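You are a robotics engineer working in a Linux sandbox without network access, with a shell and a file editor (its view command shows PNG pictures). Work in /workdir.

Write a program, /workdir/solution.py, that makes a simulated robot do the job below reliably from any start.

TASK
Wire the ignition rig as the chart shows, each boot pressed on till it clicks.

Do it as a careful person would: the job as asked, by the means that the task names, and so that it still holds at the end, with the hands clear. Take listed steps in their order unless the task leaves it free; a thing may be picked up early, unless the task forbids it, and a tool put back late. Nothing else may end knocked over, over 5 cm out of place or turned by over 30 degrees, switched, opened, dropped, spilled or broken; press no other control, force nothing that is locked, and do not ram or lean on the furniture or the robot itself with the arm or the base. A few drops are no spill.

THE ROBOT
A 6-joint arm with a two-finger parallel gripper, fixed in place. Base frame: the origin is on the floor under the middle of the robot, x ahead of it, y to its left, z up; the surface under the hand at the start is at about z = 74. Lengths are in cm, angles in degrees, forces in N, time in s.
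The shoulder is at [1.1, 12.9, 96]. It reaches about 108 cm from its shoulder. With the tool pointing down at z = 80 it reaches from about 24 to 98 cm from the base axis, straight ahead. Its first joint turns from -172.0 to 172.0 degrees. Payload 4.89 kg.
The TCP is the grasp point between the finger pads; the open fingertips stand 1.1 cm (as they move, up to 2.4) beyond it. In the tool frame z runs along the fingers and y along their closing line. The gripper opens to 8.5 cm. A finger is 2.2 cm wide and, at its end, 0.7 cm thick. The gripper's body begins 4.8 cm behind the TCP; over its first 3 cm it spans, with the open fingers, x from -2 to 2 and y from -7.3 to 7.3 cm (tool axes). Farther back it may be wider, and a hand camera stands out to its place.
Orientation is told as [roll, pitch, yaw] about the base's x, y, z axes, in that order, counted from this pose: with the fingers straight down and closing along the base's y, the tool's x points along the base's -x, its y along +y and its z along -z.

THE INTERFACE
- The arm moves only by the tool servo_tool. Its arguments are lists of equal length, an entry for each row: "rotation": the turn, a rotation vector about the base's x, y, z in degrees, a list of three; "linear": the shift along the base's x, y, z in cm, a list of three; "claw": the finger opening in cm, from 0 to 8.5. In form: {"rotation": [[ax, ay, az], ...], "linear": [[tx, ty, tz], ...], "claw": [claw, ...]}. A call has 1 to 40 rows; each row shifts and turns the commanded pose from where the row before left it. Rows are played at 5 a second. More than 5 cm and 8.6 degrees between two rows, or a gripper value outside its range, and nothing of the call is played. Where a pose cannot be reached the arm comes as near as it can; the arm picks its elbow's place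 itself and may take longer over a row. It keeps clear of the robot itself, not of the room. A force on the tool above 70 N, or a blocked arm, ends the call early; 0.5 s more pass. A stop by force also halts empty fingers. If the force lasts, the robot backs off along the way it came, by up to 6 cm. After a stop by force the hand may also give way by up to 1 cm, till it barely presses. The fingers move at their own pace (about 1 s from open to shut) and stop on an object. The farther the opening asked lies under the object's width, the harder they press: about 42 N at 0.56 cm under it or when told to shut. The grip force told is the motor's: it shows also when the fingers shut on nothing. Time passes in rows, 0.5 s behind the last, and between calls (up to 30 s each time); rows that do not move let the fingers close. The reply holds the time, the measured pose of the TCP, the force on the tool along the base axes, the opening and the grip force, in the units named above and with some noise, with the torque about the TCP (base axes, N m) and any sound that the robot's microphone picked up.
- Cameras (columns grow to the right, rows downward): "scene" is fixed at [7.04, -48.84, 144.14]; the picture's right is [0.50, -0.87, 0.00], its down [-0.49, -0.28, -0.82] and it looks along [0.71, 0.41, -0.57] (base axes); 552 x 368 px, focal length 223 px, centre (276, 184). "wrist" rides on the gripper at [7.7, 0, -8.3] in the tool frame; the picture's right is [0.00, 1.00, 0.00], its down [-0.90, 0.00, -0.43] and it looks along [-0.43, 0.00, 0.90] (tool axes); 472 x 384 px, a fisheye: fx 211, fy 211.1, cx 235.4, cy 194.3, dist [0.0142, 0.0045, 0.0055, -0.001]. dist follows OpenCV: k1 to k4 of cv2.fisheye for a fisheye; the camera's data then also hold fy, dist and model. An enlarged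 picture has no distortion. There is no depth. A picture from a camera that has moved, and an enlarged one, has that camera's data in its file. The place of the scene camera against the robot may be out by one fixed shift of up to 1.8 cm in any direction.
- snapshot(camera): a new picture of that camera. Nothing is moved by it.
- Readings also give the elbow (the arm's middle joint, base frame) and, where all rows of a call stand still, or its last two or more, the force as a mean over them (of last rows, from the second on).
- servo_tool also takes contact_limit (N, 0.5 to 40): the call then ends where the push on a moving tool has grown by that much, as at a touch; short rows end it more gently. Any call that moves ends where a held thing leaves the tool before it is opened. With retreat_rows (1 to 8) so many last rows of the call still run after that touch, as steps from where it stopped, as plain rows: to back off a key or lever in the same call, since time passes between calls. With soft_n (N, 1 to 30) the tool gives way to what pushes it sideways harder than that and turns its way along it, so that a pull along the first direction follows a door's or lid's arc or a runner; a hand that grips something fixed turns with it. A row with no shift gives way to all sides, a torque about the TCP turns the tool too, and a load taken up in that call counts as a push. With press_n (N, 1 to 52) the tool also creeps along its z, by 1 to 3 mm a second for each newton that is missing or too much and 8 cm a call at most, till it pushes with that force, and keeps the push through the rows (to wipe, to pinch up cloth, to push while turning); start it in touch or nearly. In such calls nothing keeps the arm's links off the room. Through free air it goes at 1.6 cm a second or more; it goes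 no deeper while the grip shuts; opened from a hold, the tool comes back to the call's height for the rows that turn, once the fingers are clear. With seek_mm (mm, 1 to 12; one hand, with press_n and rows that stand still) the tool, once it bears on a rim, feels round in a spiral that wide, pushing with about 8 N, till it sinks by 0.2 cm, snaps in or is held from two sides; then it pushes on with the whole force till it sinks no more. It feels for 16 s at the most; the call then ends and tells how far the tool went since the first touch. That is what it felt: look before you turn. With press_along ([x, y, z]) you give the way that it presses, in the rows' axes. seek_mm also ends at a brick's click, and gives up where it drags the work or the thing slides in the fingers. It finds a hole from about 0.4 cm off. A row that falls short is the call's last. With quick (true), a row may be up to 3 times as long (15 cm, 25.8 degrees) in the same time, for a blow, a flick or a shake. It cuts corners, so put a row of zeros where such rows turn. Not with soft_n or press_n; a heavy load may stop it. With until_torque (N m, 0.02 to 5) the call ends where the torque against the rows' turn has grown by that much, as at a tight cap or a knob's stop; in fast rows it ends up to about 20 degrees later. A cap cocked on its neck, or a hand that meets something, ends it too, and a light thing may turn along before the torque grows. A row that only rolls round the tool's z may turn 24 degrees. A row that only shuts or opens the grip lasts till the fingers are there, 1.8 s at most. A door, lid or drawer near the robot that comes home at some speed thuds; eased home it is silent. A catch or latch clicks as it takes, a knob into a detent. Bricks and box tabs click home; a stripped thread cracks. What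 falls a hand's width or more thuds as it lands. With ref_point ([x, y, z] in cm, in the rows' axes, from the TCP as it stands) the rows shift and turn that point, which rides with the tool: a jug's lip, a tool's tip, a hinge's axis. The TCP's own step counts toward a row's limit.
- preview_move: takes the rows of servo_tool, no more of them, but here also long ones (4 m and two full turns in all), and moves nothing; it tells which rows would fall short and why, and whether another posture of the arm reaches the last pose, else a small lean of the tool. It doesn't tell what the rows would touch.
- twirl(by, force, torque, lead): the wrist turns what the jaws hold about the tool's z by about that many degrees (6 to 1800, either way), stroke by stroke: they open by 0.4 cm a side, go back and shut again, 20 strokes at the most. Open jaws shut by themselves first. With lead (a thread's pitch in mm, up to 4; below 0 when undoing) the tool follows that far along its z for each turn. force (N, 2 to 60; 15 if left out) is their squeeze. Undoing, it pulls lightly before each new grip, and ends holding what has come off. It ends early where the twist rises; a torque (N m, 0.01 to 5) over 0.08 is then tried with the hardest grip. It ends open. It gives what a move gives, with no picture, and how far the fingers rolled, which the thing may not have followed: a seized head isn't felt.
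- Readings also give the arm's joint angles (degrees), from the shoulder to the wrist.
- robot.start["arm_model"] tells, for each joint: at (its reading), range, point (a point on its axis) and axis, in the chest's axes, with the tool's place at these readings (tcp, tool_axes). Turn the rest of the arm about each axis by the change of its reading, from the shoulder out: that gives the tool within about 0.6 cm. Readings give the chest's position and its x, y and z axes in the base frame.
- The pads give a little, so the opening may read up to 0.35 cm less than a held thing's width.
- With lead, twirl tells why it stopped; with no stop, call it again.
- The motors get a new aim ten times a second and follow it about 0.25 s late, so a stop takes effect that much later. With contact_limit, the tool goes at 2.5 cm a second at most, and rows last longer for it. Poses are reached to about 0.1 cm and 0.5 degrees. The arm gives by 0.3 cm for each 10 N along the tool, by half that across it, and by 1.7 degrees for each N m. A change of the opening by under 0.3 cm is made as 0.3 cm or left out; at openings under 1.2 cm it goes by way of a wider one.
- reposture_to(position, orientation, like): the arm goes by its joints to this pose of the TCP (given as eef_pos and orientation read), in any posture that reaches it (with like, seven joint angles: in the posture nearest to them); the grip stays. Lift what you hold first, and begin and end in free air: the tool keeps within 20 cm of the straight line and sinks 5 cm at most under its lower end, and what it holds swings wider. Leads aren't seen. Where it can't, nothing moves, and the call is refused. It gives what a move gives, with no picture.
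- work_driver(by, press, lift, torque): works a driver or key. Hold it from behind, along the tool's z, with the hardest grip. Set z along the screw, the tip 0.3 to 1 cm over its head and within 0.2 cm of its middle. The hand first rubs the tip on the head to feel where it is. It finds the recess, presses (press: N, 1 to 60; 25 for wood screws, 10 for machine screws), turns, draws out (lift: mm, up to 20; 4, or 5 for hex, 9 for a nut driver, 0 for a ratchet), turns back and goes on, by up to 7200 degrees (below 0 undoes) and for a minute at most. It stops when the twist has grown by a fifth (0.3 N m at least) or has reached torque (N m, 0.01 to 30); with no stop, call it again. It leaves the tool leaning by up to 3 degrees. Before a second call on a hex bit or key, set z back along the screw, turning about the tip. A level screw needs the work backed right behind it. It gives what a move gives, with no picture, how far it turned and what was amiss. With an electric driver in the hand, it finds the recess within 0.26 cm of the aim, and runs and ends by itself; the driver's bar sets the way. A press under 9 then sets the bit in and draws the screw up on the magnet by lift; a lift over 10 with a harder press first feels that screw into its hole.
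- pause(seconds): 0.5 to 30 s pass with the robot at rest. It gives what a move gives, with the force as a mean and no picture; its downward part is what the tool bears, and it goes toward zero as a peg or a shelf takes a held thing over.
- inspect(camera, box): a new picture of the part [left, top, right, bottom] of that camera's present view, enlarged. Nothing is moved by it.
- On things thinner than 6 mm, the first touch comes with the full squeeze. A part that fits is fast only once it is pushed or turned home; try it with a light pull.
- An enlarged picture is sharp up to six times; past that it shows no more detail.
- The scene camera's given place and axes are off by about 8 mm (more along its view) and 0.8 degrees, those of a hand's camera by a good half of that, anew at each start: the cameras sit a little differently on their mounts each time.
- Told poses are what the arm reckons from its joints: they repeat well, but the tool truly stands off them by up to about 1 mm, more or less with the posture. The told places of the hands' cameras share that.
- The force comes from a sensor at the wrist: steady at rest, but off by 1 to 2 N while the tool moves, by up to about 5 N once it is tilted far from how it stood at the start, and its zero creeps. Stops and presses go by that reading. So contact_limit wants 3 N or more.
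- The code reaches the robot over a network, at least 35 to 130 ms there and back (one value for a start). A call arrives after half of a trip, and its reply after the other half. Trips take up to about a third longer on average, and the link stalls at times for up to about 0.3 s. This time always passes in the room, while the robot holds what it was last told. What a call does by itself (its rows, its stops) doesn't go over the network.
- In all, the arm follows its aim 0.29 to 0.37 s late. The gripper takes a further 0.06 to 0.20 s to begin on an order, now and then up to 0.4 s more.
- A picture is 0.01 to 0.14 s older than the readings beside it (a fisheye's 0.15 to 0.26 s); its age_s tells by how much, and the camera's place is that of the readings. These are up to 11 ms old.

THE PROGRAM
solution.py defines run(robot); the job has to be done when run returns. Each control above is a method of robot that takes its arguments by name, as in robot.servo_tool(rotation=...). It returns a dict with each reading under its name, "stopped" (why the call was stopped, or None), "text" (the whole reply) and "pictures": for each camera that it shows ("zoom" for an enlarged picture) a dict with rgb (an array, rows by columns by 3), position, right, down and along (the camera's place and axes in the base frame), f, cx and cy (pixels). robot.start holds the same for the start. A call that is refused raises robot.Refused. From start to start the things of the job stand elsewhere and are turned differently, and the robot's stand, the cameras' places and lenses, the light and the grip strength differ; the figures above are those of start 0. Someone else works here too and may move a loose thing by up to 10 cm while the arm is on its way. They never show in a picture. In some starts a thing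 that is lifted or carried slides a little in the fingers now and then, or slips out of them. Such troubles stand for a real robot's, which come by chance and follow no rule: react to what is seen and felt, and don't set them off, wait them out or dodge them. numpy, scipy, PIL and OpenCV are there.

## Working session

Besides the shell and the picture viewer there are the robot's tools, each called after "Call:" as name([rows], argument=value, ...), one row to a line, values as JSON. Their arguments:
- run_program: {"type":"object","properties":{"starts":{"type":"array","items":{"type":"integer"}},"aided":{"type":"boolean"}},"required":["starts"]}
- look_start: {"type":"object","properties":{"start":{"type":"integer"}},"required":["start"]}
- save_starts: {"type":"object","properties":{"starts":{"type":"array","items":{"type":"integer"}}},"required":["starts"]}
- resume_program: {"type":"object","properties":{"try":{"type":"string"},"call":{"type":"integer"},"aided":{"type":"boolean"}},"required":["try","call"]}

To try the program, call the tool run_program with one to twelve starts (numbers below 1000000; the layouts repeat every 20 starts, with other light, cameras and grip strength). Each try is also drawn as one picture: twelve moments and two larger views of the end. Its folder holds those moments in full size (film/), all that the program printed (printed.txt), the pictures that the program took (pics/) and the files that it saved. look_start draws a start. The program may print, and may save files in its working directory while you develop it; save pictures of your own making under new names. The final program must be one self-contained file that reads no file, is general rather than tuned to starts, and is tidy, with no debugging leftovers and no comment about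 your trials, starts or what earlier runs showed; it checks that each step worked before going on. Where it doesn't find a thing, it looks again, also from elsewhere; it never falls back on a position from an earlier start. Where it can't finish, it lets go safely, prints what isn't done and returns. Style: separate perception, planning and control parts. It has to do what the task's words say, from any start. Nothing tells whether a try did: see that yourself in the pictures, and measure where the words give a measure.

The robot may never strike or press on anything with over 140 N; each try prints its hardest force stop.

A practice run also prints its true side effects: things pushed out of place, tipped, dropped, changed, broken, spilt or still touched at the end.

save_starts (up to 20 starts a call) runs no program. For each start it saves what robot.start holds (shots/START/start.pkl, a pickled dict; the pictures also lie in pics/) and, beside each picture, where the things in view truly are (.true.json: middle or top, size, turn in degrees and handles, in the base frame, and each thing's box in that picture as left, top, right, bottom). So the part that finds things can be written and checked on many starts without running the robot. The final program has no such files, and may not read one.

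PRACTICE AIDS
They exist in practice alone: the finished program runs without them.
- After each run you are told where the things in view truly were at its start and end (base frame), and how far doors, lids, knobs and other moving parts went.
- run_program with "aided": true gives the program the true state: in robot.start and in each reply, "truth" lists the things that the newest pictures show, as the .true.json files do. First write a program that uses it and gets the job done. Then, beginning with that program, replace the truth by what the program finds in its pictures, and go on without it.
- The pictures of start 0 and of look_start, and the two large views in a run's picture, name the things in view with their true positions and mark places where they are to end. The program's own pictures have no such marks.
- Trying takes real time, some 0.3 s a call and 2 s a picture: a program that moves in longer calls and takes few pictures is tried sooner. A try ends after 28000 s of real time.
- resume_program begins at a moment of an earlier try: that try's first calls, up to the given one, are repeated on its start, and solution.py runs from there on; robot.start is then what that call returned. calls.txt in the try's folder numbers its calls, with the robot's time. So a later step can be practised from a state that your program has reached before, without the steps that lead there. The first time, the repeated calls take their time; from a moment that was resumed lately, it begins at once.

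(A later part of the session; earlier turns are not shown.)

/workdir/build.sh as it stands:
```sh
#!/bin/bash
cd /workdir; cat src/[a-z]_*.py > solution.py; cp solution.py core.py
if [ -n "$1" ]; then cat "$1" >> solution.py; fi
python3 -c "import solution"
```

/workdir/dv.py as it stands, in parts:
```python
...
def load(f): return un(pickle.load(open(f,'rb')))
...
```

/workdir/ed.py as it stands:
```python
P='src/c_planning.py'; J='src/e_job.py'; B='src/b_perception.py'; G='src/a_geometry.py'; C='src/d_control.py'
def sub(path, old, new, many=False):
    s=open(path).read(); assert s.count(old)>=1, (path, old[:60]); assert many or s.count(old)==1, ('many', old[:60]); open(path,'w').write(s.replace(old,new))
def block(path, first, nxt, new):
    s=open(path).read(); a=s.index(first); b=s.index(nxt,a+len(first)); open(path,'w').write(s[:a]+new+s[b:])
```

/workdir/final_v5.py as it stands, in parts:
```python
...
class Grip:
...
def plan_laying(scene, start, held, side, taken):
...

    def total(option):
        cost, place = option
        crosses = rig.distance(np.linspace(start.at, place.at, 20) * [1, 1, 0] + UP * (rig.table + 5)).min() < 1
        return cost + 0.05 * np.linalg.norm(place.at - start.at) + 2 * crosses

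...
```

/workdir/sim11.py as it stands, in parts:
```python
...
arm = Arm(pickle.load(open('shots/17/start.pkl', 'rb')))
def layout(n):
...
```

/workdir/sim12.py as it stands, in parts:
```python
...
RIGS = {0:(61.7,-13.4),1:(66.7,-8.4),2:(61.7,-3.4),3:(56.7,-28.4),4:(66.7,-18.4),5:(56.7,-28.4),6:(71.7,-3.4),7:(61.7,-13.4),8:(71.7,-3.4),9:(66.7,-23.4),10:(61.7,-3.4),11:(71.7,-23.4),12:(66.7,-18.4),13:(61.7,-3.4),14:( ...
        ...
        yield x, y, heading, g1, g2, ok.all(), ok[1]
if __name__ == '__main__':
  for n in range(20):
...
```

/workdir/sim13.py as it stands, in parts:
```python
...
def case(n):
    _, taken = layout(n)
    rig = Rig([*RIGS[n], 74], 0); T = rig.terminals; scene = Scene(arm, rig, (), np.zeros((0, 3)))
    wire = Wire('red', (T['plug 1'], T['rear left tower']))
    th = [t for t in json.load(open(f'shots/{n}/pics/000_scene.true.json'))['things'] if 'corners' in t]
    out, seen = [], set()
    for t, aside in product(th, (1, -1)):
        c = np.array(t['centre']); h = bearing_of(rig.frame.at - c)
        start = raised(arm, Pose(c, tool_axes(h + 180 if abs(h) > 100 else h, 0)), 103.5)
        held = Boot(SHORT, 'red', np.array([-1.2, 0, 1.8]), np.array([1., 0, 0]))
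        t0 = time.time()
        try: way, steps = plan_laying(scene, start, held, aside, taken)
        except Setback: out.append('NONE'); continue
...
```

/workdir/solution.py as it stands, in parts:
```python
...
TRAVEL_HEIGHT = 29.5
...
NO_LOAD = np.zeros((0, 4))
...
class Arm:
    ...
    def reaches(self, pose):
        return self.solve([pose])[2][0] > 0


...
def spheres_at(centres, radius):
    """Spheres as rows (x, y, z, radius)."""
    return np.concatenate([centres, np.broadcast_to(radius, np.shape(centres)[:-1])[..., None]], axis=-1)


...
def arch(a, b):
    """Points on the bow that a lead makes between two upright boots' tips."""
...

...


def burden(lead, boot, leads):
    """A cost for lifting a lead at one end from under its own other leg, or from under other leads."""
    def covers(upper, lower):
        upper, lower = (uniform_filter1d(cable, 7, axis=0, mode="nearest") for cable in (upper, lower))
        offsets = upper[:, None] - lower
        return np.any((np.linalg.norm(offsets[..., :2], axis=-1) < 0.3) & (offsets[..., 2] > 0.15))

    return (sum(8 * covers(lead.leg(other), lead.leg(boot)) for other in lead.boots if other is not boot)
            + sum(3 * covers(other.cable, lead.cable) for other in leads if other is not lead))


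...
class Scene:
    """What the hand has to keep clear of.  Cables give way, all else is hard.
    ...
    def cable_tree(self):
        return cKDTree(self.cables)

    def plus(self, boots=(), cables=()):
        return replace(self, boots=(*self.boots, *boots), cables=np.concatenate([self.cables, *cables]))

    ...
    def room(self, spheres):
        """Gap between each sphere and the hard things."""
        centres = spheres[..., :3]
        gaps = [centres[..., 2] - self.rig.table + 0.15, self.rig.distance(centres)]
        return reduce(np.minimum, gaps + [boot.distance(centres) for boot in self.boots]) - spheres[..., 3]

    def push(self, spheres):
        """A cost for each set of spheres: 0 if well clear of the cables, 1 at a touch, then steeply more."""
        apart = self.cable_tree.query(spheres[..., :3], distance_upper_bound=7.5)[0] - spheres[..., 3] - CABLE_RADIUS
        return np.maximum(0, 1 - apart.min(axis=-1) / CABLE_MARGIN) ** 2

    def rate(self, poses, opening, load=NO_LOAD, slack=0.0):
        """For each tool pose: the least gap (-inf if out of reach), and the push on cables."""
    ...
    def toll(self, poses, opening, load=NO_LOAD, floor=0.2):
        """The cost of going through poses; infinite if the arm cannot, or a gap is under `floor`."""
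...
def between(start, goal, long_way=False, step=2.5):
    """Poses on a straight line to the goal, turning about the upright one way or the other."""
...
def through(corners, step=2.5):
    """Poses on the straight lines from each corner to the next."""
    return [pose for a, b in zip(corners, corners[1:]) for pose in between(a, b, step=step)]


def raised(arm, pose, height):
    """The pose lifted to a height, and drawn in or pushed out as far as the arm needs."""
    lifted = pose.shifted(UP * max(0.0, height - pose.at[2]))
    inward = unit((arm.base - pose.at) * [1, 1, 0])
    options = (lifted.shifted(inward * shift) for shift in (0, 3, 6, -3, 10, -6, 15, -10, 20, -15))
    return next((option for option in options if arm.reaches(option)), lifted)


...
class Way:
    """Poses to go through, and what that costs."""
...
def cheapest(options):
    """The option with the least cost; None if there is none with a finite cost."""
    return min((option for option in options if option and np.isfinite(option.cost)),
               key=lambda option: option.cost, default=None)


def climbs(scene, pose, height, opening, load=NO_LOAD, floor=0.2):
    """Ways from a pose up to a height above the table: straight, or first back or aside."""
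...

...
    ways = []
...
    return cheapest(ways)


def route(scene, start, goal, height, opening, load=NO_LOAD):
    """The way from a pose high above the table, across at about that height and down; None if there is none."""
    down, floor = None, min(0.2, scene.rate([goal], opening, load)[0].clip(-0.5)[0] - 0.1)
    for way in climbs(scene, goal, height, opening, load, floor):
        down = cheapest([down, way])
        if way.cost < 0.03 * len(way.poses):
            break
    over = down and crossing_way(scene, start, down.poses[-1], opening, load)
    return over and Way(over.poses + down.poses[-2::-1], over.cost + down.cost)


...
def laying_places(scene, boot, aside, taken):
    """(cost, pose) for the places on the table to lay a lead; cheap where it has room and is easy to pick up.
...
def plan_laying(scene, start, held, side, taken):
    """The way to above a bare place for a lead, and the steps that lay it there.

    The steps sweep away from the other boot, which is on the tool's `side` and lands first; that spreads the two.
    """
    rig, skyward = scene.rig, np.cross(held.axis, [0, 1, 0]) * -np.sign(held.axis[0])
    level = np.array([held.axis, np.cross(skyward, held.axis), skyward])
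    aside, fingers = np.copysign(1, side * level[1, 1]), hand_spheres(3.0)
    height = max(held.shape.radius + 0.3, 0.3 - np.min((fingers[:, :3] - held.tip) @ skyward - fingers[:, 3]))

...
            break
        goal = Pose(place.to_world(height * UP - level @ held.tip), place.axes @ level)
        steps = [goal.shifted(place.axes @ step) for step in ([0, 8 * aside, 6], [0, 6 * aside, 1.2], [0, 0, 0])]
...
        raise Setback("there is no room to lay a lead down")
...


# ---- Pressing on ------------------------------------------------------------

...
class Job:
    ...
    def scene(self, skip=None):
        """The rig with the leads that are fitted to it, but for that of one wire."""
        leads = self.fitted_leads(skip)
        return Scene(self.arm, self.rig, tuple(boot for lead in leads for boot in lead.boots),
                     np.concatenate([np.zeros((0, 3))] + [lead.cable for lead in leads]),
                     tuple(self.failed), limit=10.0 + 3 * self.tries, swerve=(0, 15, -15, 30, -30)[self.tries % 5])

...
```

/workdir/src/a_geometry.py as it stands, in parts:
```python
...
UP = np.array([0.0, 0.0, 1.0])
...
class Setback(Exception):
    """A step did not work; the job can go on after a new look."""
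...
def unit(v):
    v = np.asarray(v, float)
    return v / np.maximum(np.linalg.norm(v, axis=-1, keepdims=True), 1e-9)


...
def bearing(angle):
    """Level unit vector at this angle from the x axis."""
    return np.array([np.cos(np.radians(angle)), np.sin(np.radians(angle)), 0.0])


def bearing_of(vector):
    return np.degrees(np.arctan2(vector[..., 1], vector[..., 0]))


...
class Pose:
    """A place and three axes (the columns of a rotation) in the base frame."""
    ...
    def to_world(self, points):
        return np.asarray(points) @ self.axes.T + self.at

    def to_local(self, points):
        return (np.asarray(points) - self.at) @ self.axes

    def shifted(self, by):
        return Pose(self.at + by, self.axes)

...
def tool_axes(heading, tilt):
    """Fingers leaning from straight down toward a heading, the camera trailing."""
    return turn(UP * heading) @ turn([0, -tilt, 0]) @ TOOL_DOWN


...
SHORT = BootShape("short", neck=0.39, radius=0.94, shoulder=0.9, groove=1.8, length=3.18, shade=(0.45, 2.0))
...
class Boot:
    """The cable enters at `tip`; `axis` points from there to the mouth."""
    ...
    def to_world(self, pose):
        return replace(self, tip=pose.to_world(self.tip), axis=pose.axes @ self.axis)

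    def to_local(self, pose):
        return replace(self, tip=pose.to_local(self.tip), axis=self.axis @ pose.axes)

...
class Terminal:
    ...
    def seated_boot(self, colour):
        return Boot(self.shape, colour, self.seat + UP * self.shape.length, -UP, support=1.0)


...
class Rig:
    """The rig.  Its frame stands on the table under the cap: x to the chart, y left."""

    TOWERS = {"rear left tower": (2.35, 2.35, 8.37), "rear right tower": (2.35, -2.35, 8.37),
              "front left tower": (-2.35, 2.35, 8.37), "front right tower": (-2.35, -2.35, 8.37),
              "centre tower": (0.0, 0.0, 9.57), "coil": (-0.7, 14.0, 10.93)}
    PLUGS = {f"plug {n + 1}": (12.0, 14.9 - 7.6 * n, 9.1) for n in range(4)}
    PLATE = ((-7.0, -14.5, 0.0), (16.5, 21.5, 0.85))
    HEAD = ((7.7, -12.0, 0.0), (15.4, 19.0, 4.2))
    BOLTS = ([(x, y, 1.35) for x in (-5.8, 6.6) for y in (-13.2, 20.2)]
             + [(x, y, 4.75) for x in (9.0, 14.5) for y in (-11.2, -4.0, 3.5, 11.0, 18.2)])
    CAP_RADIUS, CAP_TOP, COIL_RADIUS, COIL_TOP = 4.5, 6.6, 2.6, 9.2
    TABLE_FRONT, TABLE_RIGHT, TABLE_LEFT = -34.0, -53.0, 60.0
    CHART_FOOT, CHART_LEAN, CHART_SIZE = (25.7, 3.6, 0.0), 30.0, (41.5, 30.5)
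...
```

```bash
cd /workdir && ./build.sh && cmp solution.py final_v5.py && cat > e_lay4.py <<'EOF'
from ed import *
sub(P, '''def burden(lead, boot, leads):''', '''def dangling(boot):
    """Spheres round a lead that hangs from a level boot."""
    sag = np.array([(4, 1), (8, 2), (11.5, 4.5), (14, 8), (14, 12), (12, 16), (9.5, 19), (7, 21)])
    return spheres_at(boot.tip - sag @ [unit(boot.axis * [1, 1, 0]), UP], 3.0)


def burden(lead, boot, leads):''')
sub(P, '''def route(scene, start, goal, height, opening, load=NO_LOAD):''', '''def circling_way(scene, start, goal, held):
    """The way with a dangling lead between two poses high above the table: on an arc round the front of the rig."""
    middle = scene.rig.frame.to_world([4.5, 4, 0])
    ends = (np.array([start.at, goal.at]) - middle) * [1, 1, 0]
    near, far = np.linalg.norm(ends, axis=1)
    ways = []
    for wide, long_way in product((0, 26, 32), (False, True)):
        line = [start] + between(start, goal, long_way, 2.0)
        share = np.linspace(0, 1, len(line))
        radii = np.maximum(near + share * (far - near), np.minimum(near + 60 * share, far + 60 * (1 - share)).clip(0, wide))
        poses = [Pose(middle + radius * bearing(angle) + UP * (pose.at[2] - middle[2]), pose.axes)
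                 for pose, radius, angle in zip(line, radii, np.linspace(*bearing_of(ends) % 360, len(line)))]
        lead = np.array([dangling(held.to_world(pose)) for pose in poses])
        snags = scene.push(lead) + np.maximum(0, -scene.room(lead).min(axis=1))
        ways.append(Way(poses[1:], 0.3 * (scene.toll(poses, 3.0) + snags.sum())))
    return cheapest(ways)


def route(scene, start, goal, height, opening, load=NO_LOAD):''')
block(P, "    def total(option):\n        cost, place", "# ---- Pressing on", '''    places = sorted(((cost + 0.05 * np.linalg.norm(place.at - start.at), place)
                     for cost, place in laying_places(scene, held, aside, taken)), key=lambda option: option[0])
    best, sweep = Way([], np.inf), None
    for rank, (cost, place) in enumerate(places):
        if cost + 0.02 * rank > best.cost:
            break
        goal = Pose(place.to_world(height * UP - level @ held.tip), place.axes @ level)
        steps = [goal.shifted(place.axes @ step) for step in ([0, 8 * aside, 6], [0, 6 * aside, 1.2], [0, 0, 0])]
        down = scene.rate(steps, 3.0)[0].min() > 0.3 and cheapest(climbs(scene, steps[0], TRAVEL_HEIGHT, 3.0))
        over = down and circling_way(scene, start, down.poses[-1], held)
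        if over and cost + over.cost < best.cost:
            best, sweep = Way(over.poses + down.poses[-2::-1], cost + over.cost), through(steps, 1.0)
    if not sweep:
        raise Setback("there is no room to lay a lead down")
    return best.poses, sweep


''')
EOF
PYTHONPATH=. python3 e_lay4.py && ./build.sh && grep -n "def bearing" -A4 src/a_geometry.py && cat > sim15.py <<'EOF'
from sim12 import *
import importlib.util
spec = importlib.util.spec_from_file_location('old', 'final_v5.py'); old = importlib.util.module_from_spec(spec); sys.modules['old'] = old; spec.loader.exec_module(old)
def case(n):
    _, taken = layout(n)
    rig = Rig([*RIGS[n], 74], 0); T = rig.terminals; scene = Scene(arm, rig, (), np.zeros((0, 3)))
    for a, b in (('plug 1', 'rear left tower'), ('plug 2', 'front left tower'), ('coil', 'centre tower'), ('plug 3', 'rear right tower')):
        bs = [T[a].seated_boot('red'), T[b].seated_boot('red')]; scene = scene.plus(bs, [arch(bs[0].tip, bs[1].tip)])
    th = json.load(open(f'shots/{n}/pics/000_scene.true.json'))['things']
    spots = [(np.array(t['centre']), np.array(b['centre'])) for t, b in zip(th, th[1:]) if 'corners' in t and 'boot' in b['name']]
    if n == 6: spots.append((np.array([90, -25, 74.]), np.array([94, -16.6, 74.])))
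    out = []
    for k, (c, b) in enumerate(spots):
        aside = (1, -1)[(k + n) % 2]
        h = bearing_of(b - c)
        start = raised(arm, Pose(b, tool_axes(h + 180, 0)), 103.5)
        held = Boot(SHORT, 'red', np.array([-1.2, 0, 1.8]), np.array([1., 0, 0]))
        assert held.to_world(start).axis @ bearing(h) > 0.9
        if not arm.reaches(start): out.append('unreach'); continue
        s = ''
        for f in (old.plan_laying, plan_laying):
            t0 = time.time()
            try: way, steps = f(scene, start, held, aside, taken)
            except Exception as e: s += repr(e)[:20]; continue
            lead = np.array([dangling(held.to_world(p)) for p in through([start] + way) if p.at[2] > 100])
            gap = scene.cable_tree.query(lead[..., :3])[0]
            s += f' {gap.min():.0f}' + (f'/{gap[0].min():.0f} t{time.time() - t0:.0f} {rig.frame.to_local(start.at)[:2].round().astype(int).tolist()}>{rig.frame.to_local(steps[-1].at)[:2].round().astype(int).tolist()}' if f is plan_laying else '')
        out.append(s.replace(', ', ','))
    return f'{n}:' + ' |'.join(out)
if __name__ == '__main__':
    from multiprocessing import Pool
    for s in Pool(2).imap(case, range(20)): print(s, flush=True)
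EOF
export OMP_NUM_THREADS=1 OPENBLAS_NUM_THREADS=1; time python3 sim15.py
```

```text
60:def bearing(angle):
61-    """Level unit vector at this angle from the x axis."""
62-    return np.array([np.cos(np.radians(angle)), np.sin(np.radians(angle)), 0.0])
63-
64-
65:def bearing_of(vector):
66-    return np.degrees(np.arctan2(vector[..., 1], vector[..., 0]))
67-
68-
69-def wrapped(angle):
0: 1 9/18 t2 [-16,20]>[-24,-27] | 0 11/23 t2 [7,28]>[-16,-27] | 1 10/24 t2 [18,29]>[-24,-27] | 27 28/28 t2 [4,-23]>[-16,-27] | 19 22/22 t2 [26,-10]>[-24,-27]
1: 3 5/18 t2 [-8,25]>[-20,13] | 17 18/18 t2 [9,23]>[-21,35] | 1 5/20 t2 [9,28]>[-20,13] | 25 25/28 t2 [-2,-24]>[-24,-11] | 22 25/25 t2 [7,-20]>[-20,-11]
2: 16 16/16 t2 [-11,20]>[-17,39] | 23 25/26 t2 [7,33]>[-16,53] | 20 21/21 t2 [18,25]>[-17,39] | 18 20/20 t2 [-8,-11]>[-16,9] | 25 25/25 t2 [11,-19]>[1,-40]
3: 1 10/19 t2 [-17,22]>[-7,-44] | 1 14/24 t2 [-4,30]>[-3,-40] | 18 7/24 t2 [12,30]>[1,-44] | 23 23/23 t2 [-13,-15]>[-7,-40] | 22 22/22 t2 [7,-18]>[1,-44]
4: 0 8/19 t3 [-7,22]>[-24,9] | 2 5/21 t3 [8,29]>[-20,9] | 22 6/26 t3 [24,27]>[-24,9] | 23 26/26 t3 [-10,-18]>[-20,5] | 12 15/24 t3 [16,-18]>[-24,5]
5: 0 16/28 t2 [-19,32]>[-7,-44] | 0 16/34 t2 [1,41]>[-3,-40] | 7 10/27 t2 [16,34]>[5,-44] | 24 24/24 t2 [-13,-11]>[-7,-40] | 17 16/16 t2 [4,-10]>[5,-44]
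6: 1 15/15 t3 [-13,14]>[-21,39] | 1 8/19 t3 [1,23]>[-20,-3] | 15 6/15 t3 [19,17]>[-19,-28] | 32 33/33 t3 [-2,-28]>[-20,-27] | 16 17/17 t3 [17,-12]>[-19,-28] | 17 18/18 t3 [16,-12]>[-20,-11]
7: 3 5/23 t2 [-6,28]>[-16,17] | 1 6/19 t2 [4,24]>[-24,17] | 1 6/21 t2 [19,23]>[-16,17] | 17 17/25 t2 [-6,-19]>[-24,1] | 18 23/23 t2 [9,-18]>[-16,1]
8: 1 7/24 t3 [-12,30]>[-24,17] | 3 6/21 t3 [0,27]>[-20,13] | 2 6/26 t3 [9,32]>[-24,17] | 25 28/28 t3 [-8,-22]>[-20,1] | 27 28/28 t3 [6,-22]>[-19,-40]
9: 6 7/20 t3 [-17,20]>[-20,5] | 1 7/24 t3 [3,29]>[-24,5] | 22 23/23 t3 [0,-18]>[-20,-7] | 23 23/23 t3 [15,-17]>[-19,-16]
10: 1 8/12 t2 [-17,17]>[-11,-40] | 21 21/21 t2 [-6,26]>[-16,53] | 20 11/23 t3 [15,30]>[1,-40] | 22 22/22 t2 [-13,-8]>[1,-39] | 26 26/26 t2 [16,-19]>[1,-40]
11: 6 7/19 t3 [-16,17]>[-20,1] | 0 8/21 t3 [0,26]>[-19,-8] | 18 4/20 t3 [11,26]>[-20,1] | 30 30/30 t3 [-1,-24]>[-19,-24] | 19 20/20 t3 [9,-15]>[-20,-15]
12: 3 7/26 t3 [-12,34]>[-24,21] | 4 9/30 t3 [4,36]>[-20,17] | 2 6/26 t3 [19,30]>[-24,21] | 22 26/26 t3 [-14,-13]>[-20,13] | 17 18/18 t3 [4,-12]>[1,-40]
13: 5 7/24 t2 [-15,28]>[-16,13] | 0 8/23 t2 [-1,28]>[-24,5] | 1 6/24 t2 [21,27]>[-16,13] | 15 15/26 t2 [-15,-18]>[-24,5] | 17 23/26 t2 [10,-21]>[-16,5]
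14: 1 7/26 t2 [-12,28]>[-24,17] | 2 6/25 t2 [4,35]>[-16,17] | 1 6/28 t2 [15,34]>[-24,17] | 21 23/25 t2 [-11,-17]>[-16,5] | 10 15/23 t2 [17,-17]>[-24,5]
15: 8 9/28 t3 [-11,32]>[-20,17] | 2 7/27 t3 [4,31]>[-24,17] | 2 8/25 t3 [16,31]>[-20,17] | 19 20/20 t3 [-2,-12]>[-19,-40] | 19 24/24 t2 [8,-20]>[-20,1]
16: 17 18/18 t2 [-18,13]>[-12,39] | 16 16/16 t2 [3,20]>[-12,53] | 20 21/21 t2 [14,26]>[-12,39] | 8 15/32 t2 [-9,-27]>[-20,39] | 19 14/27 t2 [8,-24]>[-12,39]
17: 1 14/28 t2 [-21,25]>[-3,-39] | 1 13/26 t2 [1,32]>[1,-40] | 3 9/27 t2 [11,34]>[-3,-39] | 25 26/26 t2 [-10,-13]>[-7,-40] | 18 19/19 t2 [8,-13]>[-3,-39]
18: 23 24/24 t2 [-19,26]>[-1,49] | 20 21/21 t2 [-9,24]>[7,53] | 15 15/15 t2 [18,18]>[-1,49] | 0 14/20 t2 [-16,-13]>[7,53] | 23 23/23 t2 [2,-17]>[-7,-40]
19: 8 9/28 t2 [-19,30]>[-16,17] | 1 7/29 t2 [2,34]>[-24,17] | 1 6/26 t2 [13,32]>[-16,17] | 16 16/16 t2 [-14,-6]>[-24,-31] | 22 23/23 t2 [9,-17]>[-17,-27]
real	3m51.868s
user	7m29.300s
sys	0m0.119s
```

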